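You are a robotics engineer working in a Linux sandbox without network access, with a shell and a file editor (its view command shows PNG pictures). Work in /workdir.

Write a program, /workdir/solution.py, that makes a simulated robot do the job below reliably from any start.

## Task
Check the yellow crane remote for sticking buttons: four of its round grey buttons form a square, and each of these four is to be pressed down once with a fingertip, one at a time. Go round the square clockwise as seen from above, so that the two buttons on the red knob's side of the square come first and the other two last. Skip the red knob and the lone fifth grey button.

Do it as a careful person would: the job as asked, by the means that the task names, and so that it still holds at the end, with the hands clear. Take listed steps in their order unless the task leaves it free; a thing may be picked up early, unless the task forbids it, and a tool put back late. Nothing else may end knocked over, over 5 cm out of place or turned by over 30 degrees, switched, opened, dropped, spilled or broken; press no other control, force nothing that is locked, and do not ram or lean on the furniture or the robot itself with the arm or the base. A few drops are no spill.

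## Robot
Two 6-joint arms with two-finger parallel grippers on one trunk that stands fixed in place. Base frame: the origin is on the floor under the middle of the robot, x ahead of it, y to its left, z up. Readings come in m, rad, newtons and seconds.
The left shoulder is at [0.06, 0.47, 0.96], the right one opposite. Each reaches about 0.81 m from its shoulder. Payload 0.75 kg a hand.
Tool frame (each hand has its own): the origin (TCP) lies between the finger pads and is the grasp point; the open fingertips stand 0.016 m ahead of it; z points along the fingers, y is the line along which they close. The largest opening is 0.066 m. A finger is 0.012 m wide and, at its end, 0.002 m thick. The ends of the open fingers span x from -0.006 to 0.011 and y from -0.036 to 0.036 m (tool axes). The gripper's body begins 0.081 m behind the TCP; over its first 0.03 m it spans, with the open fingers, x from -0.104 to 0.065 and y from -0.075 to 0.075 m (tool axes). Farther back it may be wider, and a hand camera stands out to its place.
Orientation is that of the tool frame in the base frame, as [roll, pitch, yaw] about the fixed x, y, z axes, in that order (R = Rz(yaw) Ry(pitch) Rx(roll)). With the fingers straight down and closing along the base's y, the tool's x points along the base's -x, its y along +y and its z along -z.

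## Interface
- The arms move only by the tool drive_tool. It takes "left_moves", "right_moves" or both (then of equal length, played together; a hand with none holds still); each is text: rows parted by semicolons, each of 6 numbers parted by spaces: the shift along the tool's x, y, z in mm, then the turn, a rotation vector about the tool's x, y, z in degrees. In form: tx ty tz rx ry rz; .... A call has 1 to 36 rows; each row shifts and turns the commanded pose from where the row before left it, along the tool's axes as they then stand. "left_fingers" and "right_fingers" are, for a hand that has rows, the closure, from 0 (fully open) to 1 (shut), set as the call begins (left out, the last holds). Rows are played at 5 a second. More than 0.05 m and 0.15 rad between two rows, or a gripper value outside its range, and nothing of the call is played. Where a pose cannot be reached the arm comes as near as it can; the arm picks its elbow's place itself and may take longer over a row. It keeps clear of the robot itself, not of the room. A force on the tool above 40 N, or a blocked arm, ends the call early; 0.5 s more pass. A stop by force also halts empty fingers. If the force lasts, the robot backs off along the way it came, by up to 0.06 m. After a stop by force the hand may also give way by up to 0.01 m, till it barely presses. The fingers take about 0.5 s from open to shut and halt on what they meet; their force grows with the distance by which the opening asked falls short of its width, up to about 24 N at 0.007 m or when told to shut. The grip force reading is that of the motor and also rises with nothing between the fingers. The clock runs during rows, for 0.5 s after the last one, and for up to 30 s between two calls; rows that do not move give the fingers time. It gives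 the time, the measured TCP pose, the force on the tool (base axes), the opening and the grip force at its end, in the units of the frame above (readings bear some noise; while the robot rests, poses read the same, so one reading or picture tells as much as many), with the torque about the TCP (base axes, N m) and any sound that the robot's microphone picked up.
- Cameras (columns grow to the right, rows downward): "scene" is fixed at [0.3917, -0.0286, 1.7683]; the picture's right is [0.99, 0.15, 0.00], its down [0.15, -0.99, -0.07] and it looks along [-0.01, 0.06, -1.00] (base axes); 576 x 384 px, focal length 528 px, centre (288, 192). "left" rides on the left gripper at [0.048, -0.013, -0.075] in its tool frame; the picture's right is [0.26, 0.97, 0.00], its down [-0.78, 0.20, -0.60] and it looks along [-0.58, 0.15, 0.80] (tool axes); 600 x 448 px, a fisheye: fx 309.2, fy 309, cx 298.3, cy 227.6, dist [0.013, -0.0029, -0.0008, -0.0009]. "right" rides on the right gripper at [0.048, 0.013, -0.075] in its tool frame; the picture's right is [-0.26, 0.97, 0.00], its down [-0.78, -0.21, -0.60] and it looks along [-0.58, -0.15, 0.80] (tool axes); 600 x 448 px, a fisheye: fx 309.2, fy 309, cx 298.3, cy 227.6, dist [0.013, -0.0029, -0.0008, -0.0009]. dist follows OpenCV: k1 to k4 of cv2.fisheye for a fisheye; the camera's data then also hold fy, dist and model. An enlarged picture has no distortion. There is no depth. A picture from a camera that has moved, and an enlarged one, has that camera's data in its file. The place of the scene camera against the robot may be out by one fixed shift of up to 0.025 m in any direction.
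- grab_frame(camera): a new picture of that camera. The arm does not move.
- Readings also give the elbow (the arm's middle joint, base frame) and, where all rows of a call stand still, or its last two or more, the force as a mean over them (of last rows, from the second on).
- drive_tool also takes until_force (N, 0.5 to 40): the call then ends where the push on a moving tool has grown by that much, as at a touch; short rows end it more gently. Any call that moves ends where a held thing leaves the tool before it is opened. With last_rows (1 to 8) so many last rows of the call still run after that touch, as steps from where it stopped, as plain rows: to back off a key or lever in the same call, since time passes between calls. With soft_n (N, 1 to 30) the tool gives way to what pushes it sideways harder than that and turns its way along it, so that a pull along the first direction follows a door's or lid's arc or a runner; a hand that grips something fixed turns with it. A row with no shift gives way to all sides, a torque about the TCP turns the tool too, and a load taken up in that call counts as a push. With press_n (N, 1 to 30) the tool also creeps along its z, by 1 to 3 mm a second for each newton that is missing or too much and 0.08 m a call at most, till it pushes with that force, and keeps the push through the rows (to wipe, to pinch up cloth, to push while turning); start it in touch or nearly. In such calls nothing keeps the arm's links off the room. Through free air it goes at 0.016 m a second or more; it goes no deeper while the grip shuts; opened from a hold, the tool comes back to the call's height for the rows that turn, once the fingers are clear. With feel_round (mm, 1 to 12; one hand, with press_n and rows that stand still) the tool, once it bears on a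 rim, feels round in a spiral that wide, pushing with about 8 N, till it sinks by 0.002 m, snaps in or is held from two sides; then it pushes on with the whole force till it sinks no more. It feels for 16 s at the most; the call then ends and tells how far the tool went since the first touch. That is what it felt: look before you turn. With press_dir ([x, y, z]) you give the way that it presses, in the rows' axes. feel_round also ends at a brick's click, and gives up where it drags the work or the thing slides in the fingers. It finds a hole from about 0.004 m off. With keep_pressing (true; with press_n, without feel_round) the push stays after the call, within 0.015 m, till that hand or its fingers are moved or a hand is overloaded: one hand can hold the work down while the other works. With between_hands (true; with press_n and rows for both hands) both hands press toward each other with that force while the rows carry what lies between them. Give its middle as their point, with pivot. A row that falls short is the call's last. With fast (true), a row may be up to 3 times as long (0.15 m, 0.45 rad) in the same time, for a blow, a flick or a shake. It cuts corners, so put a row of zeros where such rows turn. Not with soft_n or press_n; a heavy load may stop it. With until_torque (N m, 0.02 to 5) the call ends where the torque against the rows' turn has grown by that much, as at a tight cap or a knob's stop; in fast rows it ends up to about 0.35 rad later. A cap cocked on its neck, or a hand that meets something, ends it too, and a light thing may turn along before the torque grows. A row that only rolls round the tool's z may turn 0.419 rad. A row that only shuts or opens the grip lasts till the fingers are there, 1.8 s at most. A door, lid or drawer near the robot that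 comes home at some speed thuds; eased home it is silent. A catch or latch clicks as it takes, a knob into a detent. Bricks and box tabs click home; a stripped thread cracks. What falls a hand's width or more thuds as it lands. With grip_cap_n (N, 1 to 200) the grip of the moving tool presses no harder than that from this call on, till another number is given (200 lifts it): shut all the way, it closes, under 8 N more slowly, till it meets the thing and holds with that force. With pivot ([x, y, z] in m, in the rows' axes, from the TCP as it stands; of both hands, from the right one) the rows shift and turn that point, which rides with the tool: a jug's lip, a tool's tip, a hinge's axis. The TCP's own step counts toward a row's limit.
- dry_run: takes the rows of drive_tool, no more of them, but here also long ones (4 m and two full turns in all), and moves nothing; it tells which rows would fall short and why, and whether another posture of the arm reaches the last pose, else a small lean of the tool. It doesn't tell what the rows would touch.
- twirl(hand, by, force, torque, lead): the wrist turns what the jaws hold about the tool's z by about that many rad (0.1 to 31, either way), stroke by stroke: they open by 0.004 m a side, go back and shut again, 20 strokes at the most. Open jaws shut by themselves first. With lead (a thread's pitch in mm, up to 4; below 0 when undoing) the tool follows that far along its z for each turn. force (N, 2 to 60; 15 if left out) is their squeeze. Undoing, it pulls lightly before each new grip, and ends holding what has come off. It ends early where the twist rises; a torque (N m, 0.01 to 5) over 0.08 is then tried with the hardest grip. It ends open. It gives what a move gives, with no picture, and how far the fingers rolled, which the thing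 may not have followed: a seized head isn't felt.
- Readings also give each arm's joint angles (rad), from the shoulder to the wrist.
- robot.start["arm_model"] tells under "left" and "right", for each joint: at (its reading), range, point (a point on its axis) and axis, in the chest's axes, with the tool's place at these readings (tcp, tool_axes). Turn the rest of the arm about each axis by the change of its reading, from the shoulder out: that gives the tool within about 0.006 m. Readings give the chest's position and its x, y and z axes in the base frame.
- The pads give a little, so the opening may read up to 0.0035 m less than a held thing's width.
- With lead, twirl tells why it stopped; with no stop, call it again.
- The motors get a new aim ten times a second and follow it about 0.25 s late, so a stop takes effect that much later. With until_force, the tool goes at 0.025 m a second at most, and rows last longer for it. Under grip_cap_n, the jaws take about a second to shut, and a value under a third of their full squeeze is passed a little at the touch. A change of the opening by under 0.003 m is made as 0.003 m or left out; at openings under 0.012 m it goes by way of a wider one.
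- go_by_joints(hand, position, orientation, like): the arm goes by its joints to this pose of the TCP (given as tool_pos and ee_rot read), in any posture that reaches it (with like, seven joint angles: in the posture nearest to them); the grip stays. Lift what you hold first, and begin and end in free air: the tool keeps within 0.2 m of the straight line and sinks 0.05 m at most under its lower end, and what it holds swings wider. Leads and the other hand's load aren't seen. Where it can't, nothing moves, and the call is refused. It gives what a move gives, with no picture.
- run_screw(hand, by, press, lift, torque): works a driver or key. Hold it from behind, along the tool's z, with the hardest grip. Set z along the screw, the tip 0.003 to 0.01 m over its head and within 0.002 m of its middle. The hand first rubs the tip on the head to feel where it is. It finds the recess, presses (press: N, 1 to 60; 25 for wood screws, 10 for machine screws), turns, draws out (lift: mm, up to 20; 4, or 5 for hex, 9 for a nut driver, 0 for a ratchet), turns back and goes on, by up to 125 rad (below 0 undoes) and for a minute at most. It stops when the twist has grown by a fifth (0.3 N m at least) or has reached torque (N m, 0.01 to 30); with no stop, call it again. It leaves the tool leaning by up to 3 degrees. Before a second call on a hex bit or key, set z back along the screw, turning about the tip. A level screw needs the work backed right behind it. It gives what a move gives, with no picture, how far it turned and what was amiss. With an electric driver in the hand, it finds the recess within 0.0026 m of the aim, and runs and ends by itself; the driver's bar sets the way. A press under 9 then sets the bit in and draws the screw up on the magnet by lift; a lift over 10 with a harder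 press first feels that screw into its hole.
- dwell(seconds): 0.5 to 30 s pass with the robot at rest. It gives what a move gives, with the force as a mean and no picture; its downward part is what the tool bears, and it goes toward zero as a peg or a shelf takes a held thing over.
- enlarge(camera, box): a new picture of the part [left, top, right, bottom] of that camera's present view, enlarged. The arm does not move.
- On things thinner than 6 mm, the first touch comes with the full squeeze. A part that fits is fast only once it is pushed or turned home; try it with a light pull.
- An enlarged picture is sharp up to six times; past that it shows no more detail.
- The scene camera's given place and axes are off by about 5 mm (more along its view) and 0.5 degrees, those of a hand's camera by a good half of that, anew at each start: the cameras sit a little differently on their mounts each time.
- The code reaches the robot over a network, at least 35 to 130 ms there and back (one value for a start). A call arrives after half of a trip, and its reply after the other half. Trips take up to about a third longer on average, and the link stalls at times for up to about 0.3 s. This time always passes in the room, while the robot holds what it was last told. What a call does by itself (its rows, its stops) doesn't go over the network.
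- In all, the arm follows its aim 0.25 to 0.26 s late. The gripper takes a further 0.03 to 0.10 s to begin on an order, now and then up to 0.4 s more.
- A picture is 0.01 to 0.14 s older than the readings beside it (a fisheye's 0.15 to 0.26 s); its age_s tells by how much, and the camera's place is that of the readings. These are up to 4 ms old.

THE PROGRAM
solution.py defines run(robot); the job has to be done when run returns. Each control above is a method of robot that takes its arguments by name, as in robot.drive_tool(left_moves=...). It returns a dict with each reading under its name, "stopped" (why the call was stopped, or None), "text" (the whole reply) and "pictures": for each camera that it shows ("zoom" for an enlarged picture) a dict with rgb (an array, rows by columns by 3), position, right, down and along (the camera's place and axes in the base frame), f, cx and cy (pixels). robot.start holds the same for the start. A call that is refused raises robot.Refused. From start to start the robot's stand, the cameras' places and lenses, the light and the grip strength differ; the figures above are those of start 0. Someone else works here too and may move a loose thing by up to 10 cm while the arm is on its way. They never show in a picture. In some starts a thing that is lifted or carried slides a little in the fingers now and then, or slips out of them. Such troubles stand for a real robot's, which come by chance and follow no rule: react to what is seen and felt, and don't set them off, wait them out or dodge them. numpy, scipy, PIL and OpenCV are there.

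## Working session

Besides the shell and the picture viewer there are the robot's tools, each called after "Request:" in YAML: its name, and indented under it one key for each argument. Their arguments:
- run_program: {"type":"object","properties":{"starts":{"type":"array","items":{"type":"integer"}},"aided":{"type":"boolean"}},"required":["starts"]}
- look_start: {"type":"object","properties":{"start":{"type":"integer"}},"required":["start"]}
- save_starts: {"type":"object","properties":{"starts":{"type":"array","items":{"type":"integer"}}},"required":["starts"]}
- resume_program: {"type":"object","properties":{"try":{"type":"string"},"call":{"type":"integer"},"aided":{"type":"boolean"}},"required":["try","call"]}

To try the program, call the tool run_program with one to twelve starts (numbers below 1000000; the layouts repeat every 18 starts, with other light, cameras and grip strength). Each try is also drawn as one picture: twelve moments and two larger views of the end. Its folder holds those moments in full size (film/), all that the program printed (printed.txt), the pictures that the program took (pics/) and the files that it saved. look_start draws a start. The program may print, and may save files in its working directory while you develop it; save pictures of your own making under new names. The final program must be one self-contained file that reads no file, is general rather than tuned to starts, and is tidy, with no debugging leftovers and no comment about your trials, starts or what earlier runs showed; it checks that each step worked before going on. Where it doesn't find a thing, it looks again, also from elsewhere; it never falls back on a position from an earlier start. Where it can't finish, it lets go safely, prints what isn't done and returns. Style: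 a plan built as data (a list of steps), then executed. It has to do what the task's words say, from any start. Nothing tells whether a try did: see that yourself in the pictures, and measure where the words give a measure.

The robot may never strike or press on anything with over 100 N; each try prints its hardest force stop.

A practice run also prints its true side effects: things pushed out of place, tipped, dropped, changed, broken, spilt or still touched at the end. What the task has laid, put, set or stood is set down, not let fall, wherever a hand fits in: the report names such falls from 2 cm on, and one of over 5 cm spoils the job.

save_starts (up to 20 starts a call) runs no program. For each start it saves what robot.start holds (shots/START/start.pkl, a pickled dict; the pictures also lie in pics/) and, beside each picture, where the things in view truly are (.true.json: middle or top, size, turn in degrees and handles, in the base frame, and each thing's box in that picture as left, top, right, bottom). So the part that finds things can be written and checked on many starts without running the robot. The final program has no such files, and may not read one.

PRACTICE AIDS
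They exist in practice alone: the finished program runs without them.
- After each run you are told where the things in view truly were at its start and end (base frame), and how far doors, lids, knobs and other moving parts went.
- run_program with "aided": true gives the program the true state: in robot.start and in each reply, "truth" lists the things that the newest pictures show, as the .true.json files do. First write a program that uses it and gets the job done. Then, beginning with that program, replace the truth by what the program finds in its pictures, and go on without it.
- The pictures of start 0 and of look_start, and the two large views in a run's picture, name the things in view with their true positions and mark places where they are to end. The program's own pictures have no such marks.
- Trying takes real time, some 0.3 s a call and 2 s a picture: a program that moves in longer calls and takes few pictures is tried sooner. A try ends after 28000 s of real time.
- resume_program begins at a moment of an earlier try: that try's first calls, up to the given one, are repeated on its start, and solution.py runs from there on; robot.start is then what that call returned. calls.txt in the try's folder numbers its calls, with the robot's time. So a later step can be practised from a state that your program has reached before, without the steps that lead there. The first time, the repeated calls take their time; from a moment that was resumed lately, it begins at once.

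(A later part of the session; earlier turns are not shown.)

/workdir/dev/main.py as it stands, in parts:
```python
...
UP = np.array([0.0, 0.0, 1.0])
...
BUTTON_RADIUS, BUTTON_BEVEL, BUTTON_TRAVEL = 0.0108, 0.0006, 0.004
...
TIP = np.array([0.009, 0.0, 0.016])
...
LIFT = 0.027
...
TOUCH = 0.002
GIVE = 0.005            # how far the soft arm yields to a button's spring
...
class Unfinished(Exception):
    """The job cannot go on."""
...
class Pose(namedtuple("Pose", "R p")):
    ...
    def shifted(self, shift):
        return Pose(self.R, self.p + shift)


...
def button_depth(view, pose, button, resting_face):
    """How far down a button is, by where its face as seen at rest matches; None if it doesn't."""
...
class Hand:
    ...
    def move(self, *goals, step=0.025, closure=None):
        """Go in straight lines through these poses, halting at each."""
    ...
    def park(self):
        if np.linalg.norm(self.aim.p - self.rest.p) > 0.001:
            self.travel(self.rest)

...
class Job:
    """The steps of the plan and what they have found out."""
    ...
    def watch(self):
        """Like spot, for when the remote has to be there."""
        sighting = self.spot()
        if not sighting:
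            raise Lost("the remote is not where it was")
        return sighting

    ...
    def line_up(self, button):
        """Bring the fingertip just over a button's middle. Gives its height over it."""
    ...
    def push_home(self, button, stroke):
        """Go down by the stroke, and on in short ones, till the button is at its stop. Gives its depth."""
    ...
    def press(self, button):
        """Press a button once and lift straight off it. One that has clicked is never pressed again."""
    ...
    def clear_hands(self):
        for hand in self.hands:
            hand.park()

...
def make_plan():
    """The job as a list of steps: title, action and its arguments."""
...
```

```bash
cd /workdir && wc -l dev/main.py && cat dev/main.py | sed -n 1,420p
```

```text
640 dev/main.py
"""Press the four buttons that form a square on the yellow crane remote, clockwise, once each.

The scene camera shows roughly where the remote lies. From there on one hand works by its own
camera, which sees the shut fingertips, the remote and how far a button has gone down.
"""
from collections import namedtuple

import cv2
import numpy as np
from scipy.spatial.transform import Rotation

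UP = np.array([0.0, 0.0, 1.0])

# The remote's shape (m) in its own frame: the origin is the middle of the square at the height
# of the buttons' rims, x points away from the red knob and z up. The square's four buttons are
# listed clockwise as seen from above, the two by the knob first; the lone one comes last.
BUTTONS = np.array([[-0.0225, -0.015, 0], [-0.0225, 0.015, 0], [0.0225, 0.015, 0],
                    [0.0225, -0.015, 0], [0.0675, 0, 0]])
SQUARE = range(4)
BUTTON_RADIUS, BUTTON_BEVEL, BUTTON_TRAVEL = 0.0108, 0.0006, 0.004
KNOB, KNOB_RADIUS, KNOB_HEIGHT = np.array([-0.0688, 0.0, 0.012]), 0.0141, 0.0085
PLATE_X, PLATE_Y, PLATE_Z, PLATE_HEIGHT = (-0.0517, 0.0952), 0.0276, -0.0073, 0.0006

# A finger's edges (m) in the tool frame when shut. TIP is the corner that presses.
TIP = np.array([0.009, 0.0, 0.016])
FINGER_BACK = (TIP + [0.0036, 0.0103, -0.018], TIP + [0.0, 0.0025, 0.0])
FINGER_END = (TIP, TIP + [-0.0095, 0.0, 0.0])
FINGER_PAD = (FINGER_END[1], FINGER_END[1] + [-0.0022, 0.0, -0.012])

# Heights of the fingertip over the buttons (m). The first looks also step aside.
FIRST_LOOKS = ((0.13, 0.0), (0.11, 0.04), (0.16, -0.04))
SECOND_LOOK = 0.075
CRUISE = 0.055          # leaves room for the sag of an arm that moves toward its shoulder
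LIFT = 0.027
HOVER = 0.022
NEAR = 0.009
TOUCH = 0.002

GIVE = 0.005            # how far the soft arm yields to a button's spring
RUN_IN = 0.014          # a last stretch away from the shoulder takes the sag out of the arm
LEANS = range(25, 53)   # degrees from upright; a leaning hand reaches farther
TRIES = 5

LIGHT, YELLOW, RED = range(3)
KNOB_PART, PLATE_PART = len(BUTTONS), len(BUTTONS) + 1


class Lost(Exception):
    """The remote or the hand is not where it was thought to be: look again."""


class Unfinished(Exception):
    """The job cannot go on."""


# ---------------------------------------------------------------- geometry

class Pose(namedtuple("Pose", "R p")):
    """A frame's axes and origin in its parent frame; called, it carries points to the parent."""

    def __call__(self, points):
        return np.asarray(points) @ self.R.T + self.p

    def __matmul__(self, other):
        return Pose(self.R @ other.R, self(other.p))

    def inverse(self):
        return Pose(self.R.T, -self.p @ self.R)

    def shifted(self, shift):
        return Pose(self.R, self.p + shift)


def turn(vector):
    return Rotation.from_rotvec(vector).as_matrix()


def unit(vectors):
    return vectors / np.linalg.norm(vectors, axis=-1, keepdims=True)


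def ring(count):
    angles = np.arange(count) * 2 * np.pi / count
    return np.c_[np.cos(angles), np.sin(angles), np.zeros(count)]


def leaning(forward, lean):
    """Tool axes with the fingers pointing down and, by lean degrees, forward."""
    across = np.cross(UP, forward)
    along = np.sin(np.radians(lean)) * forward - np.cos(np.radians(lean)) * UP
    return np.c_[np.cross(across, along), across, along]


# ---------------------------------------------------------------- seeing

class View:
    """A picture with its camera, as maps of lightness, yellowness and redness."""

    def __init__(self, picture):
        axes = np.array([picture["right"], picture["down"], picture["along"]], float).T
        self.camera = Pose(Rotation.from_matrix(axes).as_matrix(), np.array(picture["position"], float))
        self.focal = np.array([picture["f"], picture.get("fy", picture["f"])])
        self.centre = np.array([picture["cx"], picture["cy"]]) - 0.5
        self.fisheye = picture.get("model") == "fisheye"
        self.bend = np.r_[1.0, picture["dist"]][::-1] if self.fisheye else None
        rgb = cv2.GaussianBlur(np.asarray(picture["rgb"], np.float32), (0, 0), 0.8)
        r, g, b = cv2.split(rgb)
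        top = rgb.max(axis=2)
        self.maps = [np.log(r + g + 20), (np.minimum(r, g) - b) / (top + 15), (r - g) / (top + 15)]
        black = np.uint8(top < 0.27 * np.percentile(top, 90))
        black = cv2.morphologyEx(black, cv2.MORPH_OPEN, np.ones((7, 7)))
        self.clear = np.float32(cv2.dilate(black, np.ones((7, 7))) == 0)

    def project(self, points):
        """Pixels of points given in the camera's frame."""
        across = points[..., :2]
        if self.fisheye:
            radius = np.linalg.norm(across, axis=-1) + 1e-12
            angle = np.arctan2(radius, points[..., 2])
            scale = angle * np.polyval(self.bend, angle ** 2) / radius
        else:
            scale = 1 / np.maximum(points[..., 2], 1e-3)
        return self.centre + self.focal * across * scale[..., None]

    def rays(self, pixels):
        """Unit directions of pixels in the camera's frame."""
        across = (pixels - self.centre) / self.focal
        if not self.fisheye:
            return unit(np.c_[across, np.ones(len(across))])
        angle = radius = np.linalg.norm(across, axis=1, keepdims=True) + 1e-12
        for _ in range(5):
            angle = radius / np.polyval(self.bend, angle ** 2)
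        return np.c_[across / radius * np.sin(angle), np.cos(angle)]

    def sample(self, channel, pixels):
        """A map's values at a two-dimensional array of pixels."""
        return cv2.remap(self.maps[channel], np.float32(pixels), None, cv2.INTER_LINEAR)

    def shows(self, pixels):
        """Which of these pixels lie in the picture and off the robot's black parts."""
        return cv2.remap(self.clear, np.float32(pixels), None, cv2.INTER_LINEAR) > 0.99


Outline = namedtuple("Outline", "points normals wall channel sign part")
Edges = namedtuple("Edges", "points normals pixels visible strong")


def remote_outline():
    """Points on the rims of buttons, knob and plate, with the wall under each and its colour step."""
    parts = []

    def add(points, normals, *traits):
        parts.append((points, normals, *(np.full(len(points), trait) for trait in traits)))

    for number, button in enumerate(BUTTONS):
        add(button + BUTTON_RADIUS * ring(40), ring(40), BUTTON_BEVEL, LIGHT, -1, number)
    add(KNOB + KNOB_RADIUS * ring(40), ring(40), KNOB_HEIGHT, RED, -1, KNOB_PART)
    corners = np.c_[np.array(PLATE_X)[[0, 1, 1, 0]], PLATE_Y * np.array([-1, -1, 1, 1]), [PLATE_Z] * 4]
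    for start, end in zip(corners, np.roll(corners, -1, axis=0)):
        points = np.linspace(start, end, int(np.linalg.norm(end - start) / 0.003))[1:-1]
        normals = np.tile(np.cross(unit(end - start), UP), (len(points), 1))
        add(points, normals, PLATE_HEIGHT, YELLOW, 1, PLATE_PART)
    return Outline(*(np.concatenate(column) for column in zip(*parts)))


OUTLINE = remote_outline()


class Fit(namedtuple("Fit", "pose hits visible colour")):
    """The remote's pose in a camera's frame, with the evidence: outline points and colours."""

    def is_sound(self, least_colour):
        return self.hits > max(60, 0.56 * self.visible) and self.colour > least_colour

    def merit(self):
        return self.hits - 0.5 * self.visible


def in_sight(points, eye):
    """Which of the outline's points show from this place: no button, knob or plate hides them."""
    posts = np.vstack([BUTTONS, KNOB]) - points[:, None]
    radii = np.array([BUTTON_RADIUS] * len(BUTTONS) + [KNOB_RADIUS])
    slants = ((eye - points)[:, :2] / (eye - points)[:, 2:])[:, None]
    rises = np.sum(posts[..., :2] * slants, axis=2) / (np.sum(slants ** 2, axis=2) + 1e-9)
    gaps = np.linalg.norm(posts[..., :2] - np.clip(rises, 0, posts[..., 2])[..., None] * slants, axis=2)
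    behind_plate = (OUTLINE.part == PLATE_PART) & (slants[:, 0, 1] * OUTLINE.normals[:, 1] < -1.5)
    return np.all((gaps > 0.99 * radii) | (posts[..., 2] <= 0), axis=1) & ~behind_plate


def match_edges(view, pose, reach, skip):
    """Pair the outline's points with colour steps that lie within reach pixels of them."""
    eye = pose.inverse().p
    facing = np.sum((eye - OUTLINE.points) * OUTLINE.normals, axis=1) > 0
    points = OUTLINE.points - np.outer(facing * OUTLINE.wall, UP)
    pixels = view.project(pose(points))
    tangents = view.project(pose(points + 1e-4 * np.cross(UP, OUTLINE.normals))) - pixels
    normals = unit(np.c_[-tangents[:, 1], tangents[:, 0]])
    offsets = np.arange(-reach - 1, reach + 1.01, 0.5)
    lines = pixels[:, None] + offsets[None, :, None] * normals[:, None]
    profiles = np.choose(OUTLINE.channel[:, None], [view.sample(c, lines) for c in (LIGHT, YELLOW, RED)])
    shown = view.shows(lines)
    steps = (profiles[:, 4:] - profiles[:, :-4]) * OUTLINE.sign[:, None] * (shown[:, 4:] & shown[:, :-4])
    offsets = offsets[2:-2]
    best = np.argmax(steps * np.exp(-0.5 * (offsets / reach) ** 2), axis=1)
    before, peak, after = (steps[np.arange(len(best)), np.clip(best + k, 0, len(offsets) - 1)]
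                           for k in (-1, 0, 1))
    fraction = np.clip(0.5 * (after - before) / np.maximum(2 * peak - before - after, 1e-6), -1, 1)
    pixels = pixels + (offsets[best] + 0.5 * fraction)[:, None] * normals
    middle = shown.shape[1] // 2
    visible = shown[:, middle - 3:middle + 4].all(axis=1) & (OUTLINE.part != skip) & in_sight(points, eye)
    return Edges(points, normals, pixels, visible, visible & (peak > 0.04))


def refine(view, guess, tilt_doubt, reaches=(12, 8, 6, 4, 3, 2, 2), skip=None):
    """Fit the remote's pose in the camera's frame to the picture's edges, leaving out part skip."""
    def moved(change):
        return guess @ Pose(turn(change[:3]), change[3:])

    def misses(change, edges):
        return np.sum((view.project(moved(change)(edges.points)) - edges.pixels) * edges.normals, axis=1)

    stiffness = 1 / np.array([tilt_doubt, tilt_doubt, 0.1, 0.02, 0.02, 0.02]) ** 2
    change = np.zeros(6)
    for reach in reaches:
        edges = match_edges(view, moved(change), reach, skip)
        for _ in range(4):
            miss = misses(change, edges)
            slopes = np.array([(misses(change + 1e-6 * e, edges) - miss) / 1e-6 for e in np.eye(6)])
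            weighted = slopes * edges.strong / (1 + (miss / (0.3 * reach)) ** 2) / reach
            change = change - np.linalg.solve(weighted @ slopes.T + np.diag(stiffness),
                                              weighted @ miss + stiffness * change)
    hit = edges.strong & (np.abs(misses(change, edges)) < 1.2)
    pose = moved(change)
    return Fit(pose, hit.sum(), edges.visible.sum(), colour_scores(view, pose.R[None], pose.p[None])[0])


def colour_scores(view, rotations, origins):
    """How well each of many poses puts a red knob, light buttons and a yellow rim on the picture."""
    def contrast(channel, high, low):
        a, b = (view.project(np.einsum("nij,kj->nki", rotations, points) + origins[:, None])
                for points in (high, low))
        steps = np.clip((view.sample(channel, a) - view.sample(channel, b)) / 0.3, -1, 1)
        return np.mean(steps * (view.shows(a) & view.shows(b)), axis=1)

    rim, outward = (column[OUTLINE.part == PLATE_PART][::3] for column in OUTLINE[:2])
    discs, spokes = np.repeat(BUTTONS, 10, axis=0), np.tile(ring(10), (len(BUTTONS), 1)) * BUTTON_RADIUS
    return (contrast(YELLOW, rim + 0.004 * outward, rim - 0.006 * outward)
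            + contrast(LIGHT, discs + 0.7 * spokes, discs + 1.3 * spokes)
            + 0.5 * contrast(RED, KNOB + 0.7 * KNOB_RADIUS * ring(10), spokes[:10] + PLATE_Z * UP))


def grid(*axes):
    return np.stack(np.meshgrid(*axes), axis=-1).reshape(-1, len(axes))


def poses_by_knob(view):
    """For each red blob: the level poses, in the camera's frame, that would make it the knob."""
    _, labels, stats, _ = cv2.connectedComponentsWithStats(np.uint8(view.maps[RED] > 0.38))
    areas = stats[:, cv2.CC_STAT_AREA]
    yaws, scales = grid(np.radians(np.arange(0, 360, 2.5)), np.geomspace(0.8, 1.25, 15)).T
    rotations = view.camera.R.T @ turn(np.outer(yaws, UP))
    for blob in [b for b in 1 + np.argsort(-areas[1:])[:8] if areas[b] >= 60]:
        rays = view.rays(np.argwhere(labels == blob)[:, ::-1])
        distance = 0.5 * KNOB_RADIUS / np.sqrt(np.linalg.eigvalsh(np.cov(rays.T))[-1])
        yield rotations, np.outer(scales * distance, rays.mean(axis=0)) - rotations @ (KNOB - UP * KNOB_HEIGHT / 2)


def poses_around(pose):
    """Poses that lie within a few centimetres and degrees of this one."""
    level = np.linspace(-0.04, 0.04, 21)
    shifts = grid(level, level, np.linspace(-0.03, 0.03, 7)) @ pose.R.T
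    for yaw in np.radians([-4, 0, 4]):
        yield np.tile(pose.R @ turn(yaw * UP), (len(shifts), 1, 1)), pose.p + shifts


def search(view, expected=None):
    """The remote's pose in the camera's frame, or None. It is sought all over the picture."""
    guesses = []
    for rotations, origins in [*poses_by_knob(view), *(poses_around(expected) if expected else ())]:
        scores = colour_scores(view, rotations, origins)
        guesses += [(scores[k], Pose(rotations[k], origins[k])) for k in np.argsort(-scores)[:3]]
    guesses.sort(key=lambda guess: -guess[0])
    fits = [refine(view, pose, 0.05 if view.fisheye else 0.01) for _, pose in guesses[:8]]
    fits = [fit for fit in fits if fit.is_sound(1.0)]
    if expected:  # where it is expected, a partly hidden remote will do
        fits += [fit for fit in [refine(view, expected, 0.02)] if fit.is_sound(0.5)]
    return max(fits, key=Fit.merit).pose if fits else None


def button_face(view, pose, button, depth=0.0):
    """A button's top as if seen from above when it is that far down: its detail, and where it shows."""
    x, y = np.meshgrid(*[np.linspace(-1.3, 1.3, 57) * BUTTON_RADIUS] * 2)
    pixels = view.project(pose(BUTTONS[button] + np.dstack([x, y, np.full_like(x, -depth)])))
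    light, shown = view.sample(LIGHT, pixels), np.float32(view.shows(pixels))
    smooth = cv2.GaussianBlur(light * shown, (0, 0), 3) / (cv2.GaussianBlur(shown, (0, 0), 3) + 1e-6)
    return light - smooth, (shown > 0) & (np.hypot(x, y) < 1.1 * BUTTON_RADIUS)


def button_depth(view, pose, button, resting_face):
    """How far down a button is, by where its face as seen at rest matches; None if it doesn't."""
    depths, likeness = np.arange(-0.002, BUTTON_TRAVEL + 0.002, 0.0001), []
    for depth in depths:
        detail, shown = button_face(view, pose, button, depth)
        both = shown & resting_face[1]
        a, b = detail[both], resting_face[0][both]
        likeness.append(a @ b / np.sqrt((a @ a) * (b @ b) + 1e-9) if both.sum() > 200 else 0.0)
    return depths[np.argmax(likeness)] if max(likeness) > 0.4 else None


def finger_contrasts(view, gap, mount, shifts, width):
    """For each edge of the fingers and each shift of them: how much darker it is inside the edge."""
    to_camera = mount.inverse()
    for start, end in [FINGER_BACK, FINGER_END, FINGER_PAD] if gap > 0.01 else [FINGER_BACK]:
        for side in (-1, 1):
            points = (np.linspace(start, end, 14)[1:-1] + [0, gap / 2, 0]) * [1, side, 1]
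            tangents = np.gradient(view.project(to_camera(points)), axis=0) * side
            step = width * unit(np.c_[-tangents[:, 1], tangents[:, 0]])
            pixels = view.project(to_camera(points + shifts[:, None]))
            contrast = view.sample(LIGHT, pixels + step) - view.sample(LIGHT, pixels - step)
            yield np.clip(contrast / 0.5, -1, 1).mean(axis=1)


def find_tip(shots, mount):
    """The fingertip in the camera's frame, from (view, finger gap) pairs; None if they are unclear."""
    shift = np.zeros(3)
    for span, count, width in ((0.015, 25, 2.5), (0.002, 15, 1.0)):
        shifts = shift + grid(*[np.linspace(-span, span, count)] * 3)
        contrasts = np.array([c for shot in shots for c in finger_contrasts(*shot, mount, shifts, width)])
        best = np.argmax(contrasts.mean(axis=0))
        shift = shifts[best]
    edges = np.sort(contrasts[:, best])
    return mount.inverse()(TIP + shift) if edges[1] > 0.25 and edges.mean() > 0.6 else None


# ---------------------------------------------------------------- moving

class Hand:
    """One arm with its camera. It keeps track of the pose it was last told to take."""

    def __init__(self, robot, side):
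        self.robot, self.side, self.reply = robot, side, robot.start
        self.aim = self.pose()
        self.rest = self.aim.shifted([0.0, np.copysign(0.12, self.aim.p[1]), 0.03])
        self.mount = self.aim.inverse() @ View(robot.start["pictures"][side]).camera
        self.tip = None         # the fingertip in the camera's frame
        self.clicks = 0         # how many clicks were heard while this hand moved
        self.floor = 0.0        # the fingertip travels at this height or above
        model = robot.start["arm_model"][side]
        shoulder, elbow, wrist = (np.array(model["point"][joint]) for joint in (1, 3, 5))
        self.shoulder = shoulder @ np.array(robot.start["chest axes"]) + robot.start["chest position"]
        self.reach = np.linalg.norm(elbow - shoulder) + np.linalg.norm(wrist - elbow)
        self.wrist = np.array([0.0, 0.0, -np.linalg.norm(model["tcp"] - wrist)])

    def reading(self, name):
        return self.reply[f"{self.side}_{name}"]

    def pose(self):
        return Pose(Rotation.from_euler("xyz", self.reading("ee_rot")).as_matrix(),
                    np.array(self.reading("tool_pos")))

    def forward(self, point):
        """The level direction from the shoulder to a point."""
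        return unit((point - self.shoulder) * [1, 1, 0])

    def stretch(self, axes, points):
        """The share of the arm's length that it takes to put the fingertip on all these points."""
        wrists = points + axes @ (self.wrist - TIP)
        return np.linalg.norm(wrists - self.shoulder, axis=1).max() / self.reach

    def move(self, *goals, step=0.025, closure=None):
        """Go in straight lines through these poses, halting at each."""
        rows, pose = [], self.aim
        for goal in goals:
            rotation = Rotation.from_matrix(pose.R.T @ goal.R).as_rotvec()
            count = 1 + int(max(np.linalg.norm(goal.p - pose.p) / step, np.linalg.norm(rotation) / 0.12))
            for k in range(count):
                shift = (goal.p - pose.p) @ pose.R @ turn(rotation * k / count)
                rows.append(np.r_[1000 * shift, np.degrees(rotation)] / count)
            rows.append(np.zeros(6))
            pose = goal
        orders = {}
        if closure is not None:
            orders[f"{self.side}_fingers"] = closure
            rows += [np.zeros(6)] * 3
        for first in range(0, len(rows), 36):
            orders[f"{self.side}_moves"] = "; ".join(" ".join(f"{value:.3f}" for value in row)
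                                                     for row in rows[first:first + 36])
            self.reply = self.robot.drive_tool(**orders)
            self.clicks += "click" in str(self.reply.get("heard"))
            if self.reply["stopped"] or "out of reach" in self.reply["text"]:
                break
        else:
            if np.linalg.norm(self.pose().p - pose.p) < 0.05:
                self.aim = pose
                return
        self.aim = self.pose()
        raise Lost(f"the {self.side} arm did not arrive ({self.reply['stopped'] or 'out of reach'})")

    def travel(self, *goals, closure=None):
        """Like move, but a hand that is low first rises straight up."""
        self.move(self.aim.shifted(UP * max(0.0, self.floor - self.aim(TIP)[2])), *goals, closure=closure)

    def park(self):
        if np.linalg.norm(self.aim.p - self.rest.p) > 0.001:
            self.travel(self.rest)

    def look(self):
        return View(self.robot.grab_frame(camera=self.side)["pictures"][self.side])

    def shut_and_find_tip(self):
        """Shut the fingers. Seeing them open and shut tells where their tip is to the camera."""
        if self.reading("finger_gap") < 0.06:
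            self.move(self.aim, closure=0.0)
        shots = [(self.look(), self.reading("finger_gap"))]
        self.move(self.aim, closure=1.0)
        if self.reading("finger_gap") > 0.003:
            raise Lost("the fingers did not shut")
        self.tip = find_tip(shots + [(self.look(), 0.0)], self.mount)
```

```bash
cd /workdir && cat dev/main.py | sed -n 420,1000p
```

```text
# ---------------------------------------------------------------- the job

class Job:
    """The steps of the plan and what they have found out."""

    def __init__(self, robot):
        self.robot = robot
        self.hands = [Hand(robot, side) for side in ("left", "right")]
        self.hand = None                # the hand that presses
        self.axes = None                # its tool's orientation
        self.remote = None              # the remote's pose in the base frame, as last seen
        self.correction = np.zeros(3)   # what is added to the aim to land the tip on a button
        self.faces = {}                 # each button as seen at rest

    def views(self):
        """Pictures in which to seek the remote, from more and more places."""
        yield View(self.robot.grab_frame(camera="scene")["pictures"]["scene"])
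        self.clear_hands()
        yield View(self.robot.grab_frame(camera="scene")["pictures"]["scene"])
        for hand in self.hands:
            side = np.sign(hand.shoulder[1])
            for bearing in np.radians([45, 20]):
                forward = np.array([np.cos(bearing), -side * np.sin(bearing), 0.0])
                place = (hand.shoulder + 0.42 * forward) * [1, 1, 0] + hand.rest.p * UP
                hand.travel(Pose(leaning(forward, LEANS[0] / 2), place), closure=1.0)
                yield hand.look()
            hand.park()

    def find_remote(self):
        for view in self.views():
            pose = search(view)
            if pose:
                self.remote = view.camera @ pose
                return
        raise Unfinished("no camera shows the remote")

    def choose_posture(self):
        """Take the hand and lean that reach all four buttons with the least strain."""
        points = self.remote(BUTTONS[SQUARE]) + CRUISE * UP
        choices = []
        for hand in self.hands:
            forward = hand.forward(self.remote.p)
            over_knob = max(0.0, forward @ self.remote.R[:, 0])
            for lean in LEANS:
                strain, axes = lean + 12 * over_knob, leaning(forward, lean)
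                if strain < 56 and hand.stretch(axes, points) < np.interp(strain, [42, 56], [0.945, 0.99]):
                    choices.append((strain - 3 * (hand is self.hand), hand, axes))
        if not choices:
            raise Unfinished("the remote is out of reach")
        _, self.hand, self.axes = min(choices, key=lambda choice: choice[0])

    def over(self, point, height):
        """The tool's pose that puts the fingertip that high over a point."""
        tip = TIP if self.hand.tip is None else self.hand.mount(self.hand.tip)
        return Pose(self.axes, point + height * UP - self.axes @ tip)

    def viewpoint(self, height, aside=0.0):
        """The tool's pose from which the camera sees the knob and the square clear of the fingers."""
        forward = self.hand.forward(self.remote.p)
        sight = self.axes @ (TIP - self.hand.mount.p)
        slope = np.tan(np.arctan2(sight @ forward, -sight[2]) - np.radians(14))
        back = (height - sight[2]) * slope - sight @ forward
        return self.over(self.remote(KNOB / 3) - back * forward + aside * np.cross(UP, forward), height)

    def survey(self):
        """Bring a hand near in two stages, till it sees its own fingertip and the remote well."""
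        self.choose_posture()
        hand = self.hand
        for other in self.hands:
            if other is not hand:
                other.park()
        for place in FIRST_LOOKS:
            hand.travel(self.viewpoint(*place))
            if hand.tip is None:
                hand.shut_and_find_tip()
            if hand.tip is not None and self.spot():
                break
        else:
            raise Lost("the hand's camera does not show the remote and the fingertip")
        self.choose_posture()
        if self.hand is not hand:
            raise Lost("the other hand is better placed")
        hand.travel(self.viewpoint(SECOND_LOOK))
        self.watch()
        self.correction = np.zeros(3)

    def spot(self):
        """Take a picture with the hand. Gives the view and the remote's pose in it, or None."""
        view = self.hand.look()
        pose = search(view, view.camera.inverse() @ self.remote)
        if pose:
            self.remote = view.camera @ pose
            self.hand.floor = self.remote.p[2] + CRUISE
            return view, pose
        return None

    def watch(self):
        """Like spot, for when the remote has to be there."""
        sighting = self.spot()
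        if not sighting:
            raise Lost("the remote is not where it was")
        return sighting

    def miss(self, pose, button):
        """Where the fingertip is from a button's middle, in the remote's axes."""
        return pose.inverse()(self.hand.tip) - BUTTONS[button]

    def line_up(self, button):
        """Bring the fingertip just over a button's middle. Gives its height over it."""
        hand = self.hand
        for attempt in range(TRIES):
            allowed = 0.003 + 0.0005 * attempt
            target = self.remote(BUTTONS[button])
            point = target + self.correction
            hand.travel(self.over(point - RUN_IN * hand.forward(point), CRUISE),
                        self.over(point, HOVER + 0.015), self.over(point, HOVER))
            view, pose = self.watch()
            miss = self.miss(pose, button)
            if np.hypot(*miss[:2]) < allowed:
                hand.move(hand.aim.shifted(-UP * (miss[2] - NEAR)), step=0.006)
                view, pose = self.watch_closely(button)
                miss = self.miss(pose, button)
                if np.hypot(*miss[:2]) < allowed + 0.0015:
                    self.faces[button] = button_face(view, pose, button)
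                    return miss[2]
            self.correction -= 0.7 * (view.camera(hand.tip) - target) * [1, 1, 0]
        raise Lost("the fingertip does not settle over the button")

    def watch_closely(self, button):
        """Like watch, for when the fingers hide much of the remote and the button may be down."""
        view = self.hand.look()
        fit = refine(view, view.camera.inverse() @ self.remote, 0.005, (8, 6, 4, 3, 2, 2), skip=button)
        if fit.hits < max(40, 0.5 * fit.visible):
            raise Lost("the remote is not where it was")
        self.remote = view.camera @ fit.pose
        return view, fit.pose

    def push_home(self, button, stroke):
        """Go down by the stroke, and on in short ones, till the button is at its stop. Gives its depth."""
        depth = 0.0
        for _ in range(TRIES):
            self.hand.move(self.hand.aim.shifted(-UP * stroke), step=0.003)
            view, pose = self.watch_closely(button)
            before, depth = depth, button_depth(view, pose, button, self.faces[button])
            if depth is None:
                depth = TOUCH - self.miss(pose, button)[2]
            if depth > 0.96 * BUTTON_TRAVEL or 0.6 * BUTTON_TRAVEL < depth < before + 0.0002:
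                break
            stroke = min(BUTTON_TRAVEL - depth + 0.002, 0.005)
        return depth

    def press(self, button):
        """Press a button once and lift straight off it. One that has clicked is never pressed again."""
        hand = self.hand
        height = self.line_up(button)
        clicks, depth = hand.clicks, None
        try:
            depth = self.push_home(button, height - TOUCH + BUTTON_TRAVEL + GIVE)
        except Lost:
            if hand.clicks == clicks:
                raise
        self.lift_off()
        if depth is None:
            print(f"Button {button + 1} clicked; how far it went down could not be seen.")
        elif depth > 0.6 * BUTTON_TRAVEL or hand.clicks > clicks:
            print(f"Button {button + 1} went {1000 * depth:.1f} mm down.")
        else:
            raise Unfinished("the button does not go down")

    def lift_off(self):
        hand = self.hand
        hand.move(hand.aim.shifted(UP * (self.remote.p[2] + LIFT - hand.aim(TIP)[2])), step=0.01)

    def check_return(self, button):
        depth = button_depth(*self.watch(), button, self.faces[button])
        if depth is None:
            print(f"Button {button + 1} cannot be seen well enough to tell whether it came back up.")
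        else:
            print(f"Button {button + 1} " + ("came back up." if depth < 0.3 * BUTTON_TRAVEL else "sticks."))

    def clear_hands(self):
        for hand in self.hands:
            hand.park()

    def carry_out(self, action, *arguments):
        """Do one step; whenever the remote is lost on the way, find it anew and do the step again."""
        for attempt in range(TRIES):
            try:
                if attempt and action not in (Job.find_remote, Job.clear_hands):
                    self.find_remote()
                    if action is not Job.survey:
                        self.survey()
                return action(self, *arguments)
            except Lost as reason:
                print(f"Looking again: {reason}.")
        raise Unfinished("it failed again and again")


def make_plan():
    """The job as a list of steps: title, action and its arguments."""
    plan = [("find the remote", Job.find_remote), ("bring a hand near it", Job.survey)]
    for button in SQUARE:
        plan += [(f"press button {button + 1}", Job.press, button),
                 (f"see that button {button + 1} comes back up", Job.check_return, button)]
    return plan + [("take the hands clear", Job.clear_hands)]


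def run(robot):
    job, plan = Job(robot), make_plan()
    for index, (title, *step) in enumerate(plan):
        try:
            job.carry_out(*step)
        except (Unfinished, robot.Refused) as reason:
            print(f"Could not {title}: {reason}. Not done: {'; '.join(rest[0] for rest in plan[index:])}.")
            try:
                job.carry_out(Job.clear_hands)
            except (Unfinished, robot.Refused) as reason:
                print(f"The hands could not be taken clear: {reason}.")
            return
    print("Each of the four buttons was pressed once, clockwise.")
```

```bash
cd /workdir && cat dev/diag.py; cat dev/summ.sh; cat dev/force_right.py; ls runs dev
```

```text
# ===== development diagnostics =====
_L = []
def _log(*a):
    _L.append(' '.join(str(x) for x in a))
np.set_printoptions(precision=1, suppress=True, linewidth=250)
_NAMES = ['up button','down button','right button','left button','horn button']
class _Proxy:
    def __init__(s, robot):
        s._r = robot; s.start = robot.start; s.Refused = robot.Refused; s.n = 0; s.truth=None
    def drive_tool(s, **kw):
        r = s._r.drive_tool(**kw); s.n += 1
        h = 'left' if 'left_moves' in kw else 'right'
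        _log(s.n, 'drive', h, 't', r['time'], 'pos', np.array(r[h+'_tool_pos'])*1000, 'F', np.array(r[h+'_force']), 'heard', r.get('heard'), 'stop', r['stopped'])
        return r
    def grab_frame(s, **kw):
        r = s._r.grab_frame(**kw); s.n += 1
        out = ''
        if 'truth' in r:
            T = {x['name']: x for x in r['truth']}
            out = ' '.join('%s=%.1f' % (n.split()[0], 1000*T['crane remote '+n].get('now', np.nan)) for n in _NAMES if 'crane remote '+n in T)
            if 'crane remote' in T:
                c = T['crane remote']
                out += ' remote %s %s' % (np.array(c['centre'])*1000, c.get('yaw'))
        _log(s.n, 'grab', kw['camera'], out)
        return r
_refine = refine
def refine(view, guess, tilt_doubt, reaches=(12, 8, 6, 4, 3, 2, 2), skip=None):
    f = _refine(view, guess, tilt_doubt, reaches, skip)
    d = guess.inverse() @ f.pose
    if skip is not None: _log('    close', f.hits, f.visible, 'share %.2f col %.2f' % (f.hits/max(1,f.visible), f.colour), 'moved', d.p*1000, np.degrees(Rotation.from_matrix(d.R).as_rotvec()))
    return f
_search = search
def search(view, expected=None):
    p = _search(view, expected)
    if p is None: _log('    search NONE'); return p
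    f = _refine(view, p, 0.02, (2,)); d = (expected or p).inverse() @ p
    _log('    search', f.hits, f.visible, 'share %.2f col %.2f' % (f.hits/max(1,f.visible), f.colour), 'moved', d.p*1000, np.degrees(Rotation.from_matrix(d.R).as_rotvec()), 'at', (view.camera@p).p*1000)
    return p
_choose0 = Job.choose_posture
def _cp0(self):
    _choose0(self); _log('    posture', self.hand.side, 'lean %.0f' % np.degrees(np.arccos(-self.axes[2,2])))
Job.choose_posture = _cp0
_bd = button_depth
def button_depth(*a):
    d = _bd(*a); _log('    depth', None if d is None else round(d*1000,1)); return d
_miss = Job.miss
def _m(self, pose, button):
    m = _miss(self, pose, button); _log('    miss', button, m*1000, 'corr', self.correction*1000); return m
Job.miss = _m
_ft = find_tip
def find_tip(shots, mount):
    t = _ft(shots, mount); _log('    tip', None if t is None else (mount(t)-TIP)*1000); return t
_run = run
def run(robot):
    try:
        _run(_Proxy(robot))
    finally:
        open('diag.txt', 'w').write('\n'.join(_L)+'\n')
#!/bin/bash
# one line of margins per run
python3 - "$@" <<'PY'
import sys,re,numpy as np
for r in sys.argv[1:]:
    t=open(r+'/diag.txt').read()
    S=np.array(re.findall(r'search \d+ \d+ share (\S+) col (\S+)',t),float).reshape(-1,2)
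    C=np.array(re.findall(r'close (\d+) \d+ share (\S+)',t),float).reshape(-1,2)
    M=[np.array(m.split(),float) for m in re.findall(r'miss \d \[(.*?)\]',t)]
    near=[m for m in M if m[2]<15]; hov=[m for m in M if m[2]>=15]
    f=lambda a:'%.2f'%a.min() if len(a) else '-'
    print(r[5:],re.findall(r'posture (\w+ lean \d+)',t)[-1:],'share',f(S[:,0]),'col',f(S[:,1]),'close',f(C[:,1]),f(C[:,0]),'none',t.count('NONE'),t.count('tip None'),
      'hov',len(hov),'%.0f-%.0f'%(min(m[2] for m in hov),max(m[2] for m in hov)) if hov else '','near',[('%.1f/%.0f'%(np.hypot(*m[:2]),m[2])) for m in near],'depth',' '.join(re.findall(r'depth (\S+)',t)),'clicks',t.count('heard click'))
PY
_choose = Job.choose_posture
def _cp(self):
    hands = self.hands; self.hands = hands[1:]
    try: _choose(self)
    finally: self.hands = hands
Job.choose_posture = _cp
dev:
a.png
ba.py
common.py
diag.py
e1.py
e2.py
e3.py
f1.py
f2.py
force_right.py
geo.py
m0.png
m1.png
main.py
mkset.py
mont.py
neg.npy
neg.py
neg2.py
o1.py
o2.py
o3.py
o4.py
set1.pkl
set2.pkl
solution_v1.py
solution_v2.py
summ.sh
t1.py
t10.py
t11.py
t12.py
t13.py
t2.py
t3.py
t4.py
t5.py
t6.py
t7.py
t8.py
t9.py
tools.py
vis.py

runs:
002_start0
003_start0
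003_start13
004_start0
005_start0
006_start0
007_start1
007_start2
007_start3
007_start4
007_start5
007_start6
008_start1
009_start2
009_start3
009_start4
009_start5
009_start6
009_start7
009_start8
009_start9
010_start4
011_start10
011_start11
011_start14
011_start6
012_start12
012_start14
012_start6
```

```bash
cd /workdir && cp dev/main.py dev/solution_v3.py && python3 - <<'EOF'
p='dev/main.py'
s=open(p).read()
old=s[s.index("    def press(self, button):"):s.index("    def clear_hands(self):")]
new='''    def press(self, button):
        """Press a button down. One that has clicked is never pressed again."""
        height = self.line_up(button)
        clicks = self.hand.clicks
        try:
            depth = self.push_home(button, height - TOUCH + BUTTON_TRAVEL + GIVE)
        except Lost:
            if self.hand.clicks == clicks:
                raise
            print(f"Button {button + 1} clicked; how far it went down could not be seen.")
            return
        if depth < 0.6 * BUTTON_TRAVEL and self.hand.clicks == clicks:
            raise Unfinished("the button does not go down")
        print(f"Button {button + 1} went {1000 * depth:.1f} mm down.")

    def release(self, button):
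        """Lift the fingertip straight off a button and see whether that comes back up."""
        self.hand.move(self.hand.raised(self.remote.p[2] + LIFT), step=0.01)
        depth = button_depth(*self.watch(), button, self.faces[button])
        if depth is None:
            print(f"Button {button + 1} cannot be seen well enough to tell whether it came back up.")
        else:
            print(f"Button {button + 1} " + ("came back up." if depth < 0.3 * BUTTON_TRAVEL else "sticks."))

'''
s=s.replace(old,new)
old=s[s.index("    def travel(self, *goals, closure=None):"):s.index("    def park(self):")]
new='''    def raised(self, height):
        """The aim, lifted straight up if that is needed to bring the fingertip to this height."""
        return self.aim.shifted(UP * max(0.0, height - self.aim(TIP)[2]))

    def travel(self, *goals, closure=None):
        """Like move, but a hand that is low first rises."""
        self.move(self.raised(self.floor), *goals, closure=closure)

'''
s=s.replace(old,new)
s=s.replace('''(f"see that button {button + 1} comes back up", Job.check_return, button)]''','''(f"let button {button + 1} come back up", Job.release, button)]''')
open(p,'w').write(s)
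EOF
cat dev/main.py dev/diag.py > solution.py && python3 -c "import solution; print([s[0] for s in solution.make_plan()])"
```

```text
['find the remote', 'bring a hand near it', 'press button 1', 'let button 1 come back up', 'press button 2', 'let button 2 come back up', 'press button 3', 'let button 3 come back up', 'press button 4', 'let button 4 come back up', 'take the hands clear']
```

Request:
run_program:
  starts: [15,16,17]
  aided: true

```text
start 15: the program ran to its end; ended at 62 s after 49 calls; force stops 0; side effects: none; picture: runs/013_start15/film.png
truly, at the start (base frame, m): crane remote up button middle [0.441, -0.015, 0.971], slid to -0.0 (shut 0.0, open 0.004); crane remote down button middle [0.427, 0.011, 0.971], slid to -0.0 (shut 0.0, open 0.004); crane remote right button middle [0.467, 0.032, 0.971], slid to -0.0 (shut 0.0, open 0.004); crane remote left button middle [0.481, 0.006, 0.971], slid to -0.0 (shut 0.0, open 0.004); crane remote horn button middle [0.514, 0.04, 0.971], slid to -0.0 (shut 0.0, open 0.004); crane remote stop switch middle [0.394, -0.024, 0.979], turned to -0.0 degrees (shut 0.0, open 60.0); thread tape middle [0.43, 0.105, 0.939], turned 150.0 degrees; M16 x 30 hex bolt middle [0.45, -0.08, 0.95], turned 90.0 degrees; paper towel middle [0.399, 0.267, 0.934], its own corners [[0.432, 0.23, 0.934], [0.425, 0.309, 0.934], [0.366, 0.304, 0.934], [0.373, 0.225, 0.934]], 100% lying open; crane remote middle [0.46, 0.012, 0.955], turned -152.0 degrees; beam clamp middle [0.434, -0.232, 0.955], turned 131.0 degrees; gas hose middle [0.524, -0.177, 0.938]; adjustable spanner middle [0.476, 0.3, 0.944], turned 100.0 degrees; beam clamp middle [0.522, -0.27, 0.955], turned 123.0 degrees; green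 screwdriver middle [0.615, 0.239, 0.945], turned 6.0 degrees; steel rod middle [0.58, 0.159, 0.934], turned -180.0 degrees
truly, at the end (base frame, m): crane remote up button middle [0.442, -0.017, 0.971], slid to -0.0 (shut 0.0, open 0.004); crane remote down button middle [0.428, 0.01, 0.971], slid to -0.0 (shut 0.0, open 0.004); crane remote right button middle [0.468, 0.031, 0.971], slid to -0.0 (shut 0.0, open 0.004); crane remote left button middle [0.482, 0.004, 0.971], slid to -0.0 (shut 0.0, open 0.004); crane remote horn button middle [0.515, 0.039, 0.971], slid to -0.0 (shut 0.0, open 0.004); crane remote stop switch middle [0.395, -0.025, 0.979], turned to 0.0 degrees (shut 0.0, open 60.0); paper towel middle [0.399, 0.267, 0.934], its own corners [[0.432, 0.23, 0.934], [0.425, 0.309, 0.934], [0.366, 0.304, 0.934], [0.373, 0.225, 0.934]], 100% lying open; beam clamp middle [0.434, -0.232, 0.955], turned 131.0 degrees; adjustable spanner middle [0.476, 0.3, 0.944], turned 100.0 degrees; M16 x 30 hex bolt middle [0.45, -0.08, 0.95], turned 90.0 degrees; thread tape middle [0.43, 0.105, 0.939], turned 150.0 degrees; beam clamp middle [0.522, -0.27, 0.955], turned 123.0 degrees; gas hose middle [0.524, -0.177, 0.938]; crane remote middle [0.461, 0.01, 0.955], turned -152.0 degrees; green screwdriver middle [0.615, 0.239, 0.945], turned 6.0 degrees; steel rod middle [0.58, 0.159, 0.934], turned -180.0 degrees
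truly, parts that move: crane remote up button slides from 0 (shut) to 4 (open) mm: -0 at the start, -0 to 4 on the way, -0 at the end; crane remote down button slides from 0 (shut) to 4 (open) mm: -0 at the start, -0 to 4 on the way, -0 at the end; crane remote right button slides from 0 (shut) to 4 (open) mm: -0 at the start, -0 to 4 on the way, -0 at the end; crane remote left button slides from 0 (shut) to 4 (open) mm: -0 at the start, -0 to 4 on the way, -0 at the end; crane remote horn button slides from 0 (shut) to 4 (open) mm: -0 at the start, -0 to -0 on the way, -0 at the end; crane remote stop switch turns from 0 (shut) to 60 (open) degrees: -0 at the start, -0 to -0 on the way, 0 at the end
Button 1 went 4.1 mm down.
Button 1 came back up.
Button 2 went 3.9 mm down.
Button 2 came back up.
Button 3 went 4.1 mm down.
Button 3 came back up.
Button 4 went 4.0 mm down.
Button 4 came back up.
Each of the four buttons was pressed once, clockwise.

start 16: the program ran to its end; ended at 63 s after 49 calls; force stops 0; side effects: none; picture: runs/013_start16/film.png
truly, at the start (base frame, m): crane remote up button middle [0.441, -0.015, 0.971], slid to -0.0 (shut 0.0, open 0.004); crane remote down button middle [0.427, 0.011, 0.971], slid to -0.0 (shut 0.0, open 0.004); crane remote right button middle [0.467, 0.032, 0.971], slid to -0.0 (shut 0.0, open 0.004); crane remote left button middle [0.481, 0.006, 0.971], slid to -0.0 (shut 0.0, open 0.004); crane remote horn button middle [0.514, 0.04, 0.971], slid to -0.0 (shut 0.0, open 0.004); crane remote stop switch middle [0.394, -0.024, 0.979], turned to -0.0 degrees (shut 0.0, open 60.0); thread tape middle [0.43, 0.105, 0.939], turned 150.0 degrees; M16 x 30 hex bolt middle [0.45, -0.08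, 0.95], turned 90.0 degrees; crane remote middle [0.46, 0.012, 0.955], turned -152.0 degrees; paper towel middle [0.399, 0.267, 0.934], its own corners [[0.432, 0.23, 0.934], [0.425, 0.309, 0.934], [0.366, 0.304, 0.934], [0.373, 0.225, 0.934]], 100% lying open; beam clamp middle [0.434, -0.232, 0.955], turned 131.0 degrees; gas hose middle [0.524, -0.177, 0.938]; adjustable spanner middle [0.476, 0.3, 0.944], turned 100.0 degrees; beam clamp middle [0.522, -0.27, 0.955], turned 123.0 degrees; green screwdriver middle [0.615, 0.239, 0.945], turned 6.0 degrees; steel rod middle [0.58, 0.159, 0.934], turned -180.0 degrees
truly, at the end (base frame, m): crane remote up button middle [0.442, -0.016, 0.971], slid to -0.0 (shut 0.0, open 0.004); crane remote down button middle [0.428, 0.01, 0.971], slid to -0.0 (shut 0.0, open 0.004); crane remote right button middle [0.468, 0.031, 0.971], slid to -0.0 (shut 0.0, open 0.004); crane remote left button middle [0.482, 0.005, 0.971], slid to -0.0 (shut 0.0, open 0.004); crane remote horn button middle [0.515, 0.039, 0.971], slid to -0.0 (shut 0.0, open 0.004); crane remote stop switch middle [0.394, -0.025, 0.979], turned to 0.0 degrees (shut 0.0, open 60.0); paper towel middle [0.399, 0.267, 0.934], its own corners [[0.432, 0.23, 0.934], [0.425, 0.309, 0.934], [0.366, 0.304, 0.934], [0.373, 0.225, 0.934]], 100% lying open; beam clamp middle [0.434, -0.232, 0.955], turned 131.0 degrees; thread tape middle [0.43, 0.105, 0.939], turned 150.0 degrees; M16 x 30 hex bolt middle [0.45, -0.08, 0.95], turned 90.0 degrees; adjustable spanner middle [0.476, 0.3, 0.944], turned 100.0 degrees; beam clamp middle [0.522, -0.27, 0.955], turned 123.0 degrees; gas hose middle [0.524, -0.177, 0.938]; crane remote middle [0.461, 0.011, 0.955], turned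 -152.0 degrees; grey screwdriver middle [0.556, 0.341, 0.944], turned 80.0 degrees; green screwdriver middle [0.615, 0.239, 0.945], turned 6.0 degrees
truly, parts that move: crane remote up button slides from 0 (shut) to 4 (open) mm: -0 at the start, -0 to 4 on the way, -0 at the end; crane remote down button slides from 0 (shut) to 4 (open) mm: -0 at the start, -0 to 4 on the way, -0 at the end; crane remote right button slides from 0 (shut) to 4 (open) mm: -0 at the start, -0 to 4 on the way, -0 at the end; crane remote left button slides from 0 (shut) to 4 (open) mm: -0 at the start, -0 to 4 on the way, -0 at the end; crane remote horn button slides from 0 (shut) to 4 (open) mm: -0 at the start, -0 to -0 on the way, -0 at the end; crane remote stop switch turns from 0 (shut) to 60 (open) degrees: -0 at the start, -0 to -0 on the way, 0 at the end
Button 1 went 4.0 mm down.
Button 1 came back up.
Button 2 went 4.1 mm down.
Button 2 came back up.
Button 3 went 4.0 mm down.
Button 3 came back up.
Button 4 went 4.0 mm down.
Button 4 came back up.
Each of the four buttons was pressed once, clockwise.

start 17: the program ran to its end; ended at 55 s after 44 calls; force stops 0; side effects: none; picture: runs/013_start17/film.png
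truly, at the start (base frame, m): crane remote up button middle [0.441, -0.015, 0.971], slid to -0.0 (shut 0.0, open 0.004); crane remote down button middle [0.427, 0.011, 0.971], slid to -0.0 (shut 0.0, open 0.004); crane remote right button middle [0.467, 0.032, 0.971], slid to -0.0 (shut 0.0, open 0.004); crane remote left button middle [0.481, 0.006, 0.971], slid to -0.0 (shut 0.0, open 0.004); crane remote horn button middle [0.514, 0.04, 0.971], slid to -0.0 (shut 0.0, open 0.004); crane remote stop switch middle [0.394, -0.024, 0.979], turned to -0.0 degrees (shut 0.0, open 60.0); thread tape middle [0.43, 0.105, 0.939], turned 150.0 degrees; M16 x 30 hex bolt middle [0.45, -0.08, 0.95], turned 90.0 degrees; beam clamp middle [0.434, -0.232, 0.955], turned 131.0 degrees; paper towel middle [0.399, 0.267, 0.934], its own corners [[0.432, 0.23, 0.934], [0.425, 0.309, 0.934], [0.366, 0.304, 0.934], [0.373, 0.225, 0.934]], 100% lying open; crane remote middle [0.46, 0.012, 0.955], turned -152.0 degrees; gas hose middle [0.524, -0.177, 0.938]; adjustable spanner middle [0.476, 0.3, 0.944], turned 100.0 degrees; beam clamp middle [0.522, -0.27, 0.955], turned 123.0 degrees; green screwdriver middle [0.615, 0.239, 0.945], turned 6.0 degrees; steel rod middle [0.58, 0.159, 0.934], turned -180.0 degrees
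truly, at the end (base frame, m): crane remote up button middle [0.443, -0.017, 0.971], slid to -0.0 (shut 0.0, open 0.004); crane remote down button middle [0.429, 0.009, 0.971], slid to -0.0 (shut 0.0, open 0.004); crane remote right button middle [0.469, 0.03, 0.971], slid to -0.0 (shut 0.0, open 0.004); crane remote left button middle [0.483, 0.004, 0.971], slid to -0.0 (shut 0.0, open 0.004); crane remote horn button middle [0.515, 0.038, 0.971], slid to -0.0 (shut 0.0, open 0.004); crane remote stop switch middle [0.395, -0.026, 0.979], turned to 0.0 degrees (shut 0.0, open 60.0); paper towel middle [0.399, 0.267, 0.934], its own corners [[0.432, 0.23, 0.934], [0.425, 0.309, 0.934], [0.366, 0.304, 0.934], [0.373, 0.225, 0.934]], 100% lying open; beam clamp middle [0.434, -0.232, 0.955], turned 131.0 degrees; thread tape middle [0.43, 0.105, 0.939], turned 150.0 degrees; adjustable spanner middle [0.476, 0.3, 0.944], turned 100.0 degrees; M16 x 30 hex bolt middle [0.45, -0.08, 0.95], turned 90.0 degrees; beam clamp middle [0.522, -0.27, 0.955], turned 123.0 degrees; gas hose middle [0.524, -0.177, 0.938]; crane remote middle [0.462, 0.009, 0.955], turned -152.0 degrees; grey screwdriver middle [0.556, 0.341, 0.944], turned 80.0 degrees; green screwdriver middle [0.615, 0.239, 0.945], turned 6.0 degrees
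truly, parts that move: crane remote up button slides from 0 (shut) to 4 (open) mm: -0 at the start, -0 to 4 on the way, -0 at the end; crane remote down button slides from 0 (shut) to 4 (open) mm: -0 at the start, -0 to 4 on the way, -0 at the end; crane remote right button slides from 0 (shut) to 4 (open) mm: -0 at the start, -0 to 4 on the way, -0 at the end; crane remote left button slides from 0 (shut) to 4 (open) mm: -0 at the start, -0 to 4 on the way, -0 at the end; crane remote horn button slides from 0 (shut) to 4 (open) mm: -0 at the start, -0 to -0 on the way, -0 at the end; crane remote stop switch turns from 0 (shut) to 60 (open) degrees: -0 at the start, -0 to -0 on the way, 0 at the end
Button 1 went 4.0 mm down.
Button 1 came back up.
Button 2 went 4.1 mm down.
Button 2 came back up.
Button 3 went 4.0 mm down.
Button 3 came back up.
Button 4 went 4.0 mm down.
Button 4 came back up.
Each of the four buttons was pressed once, clockwise.
```

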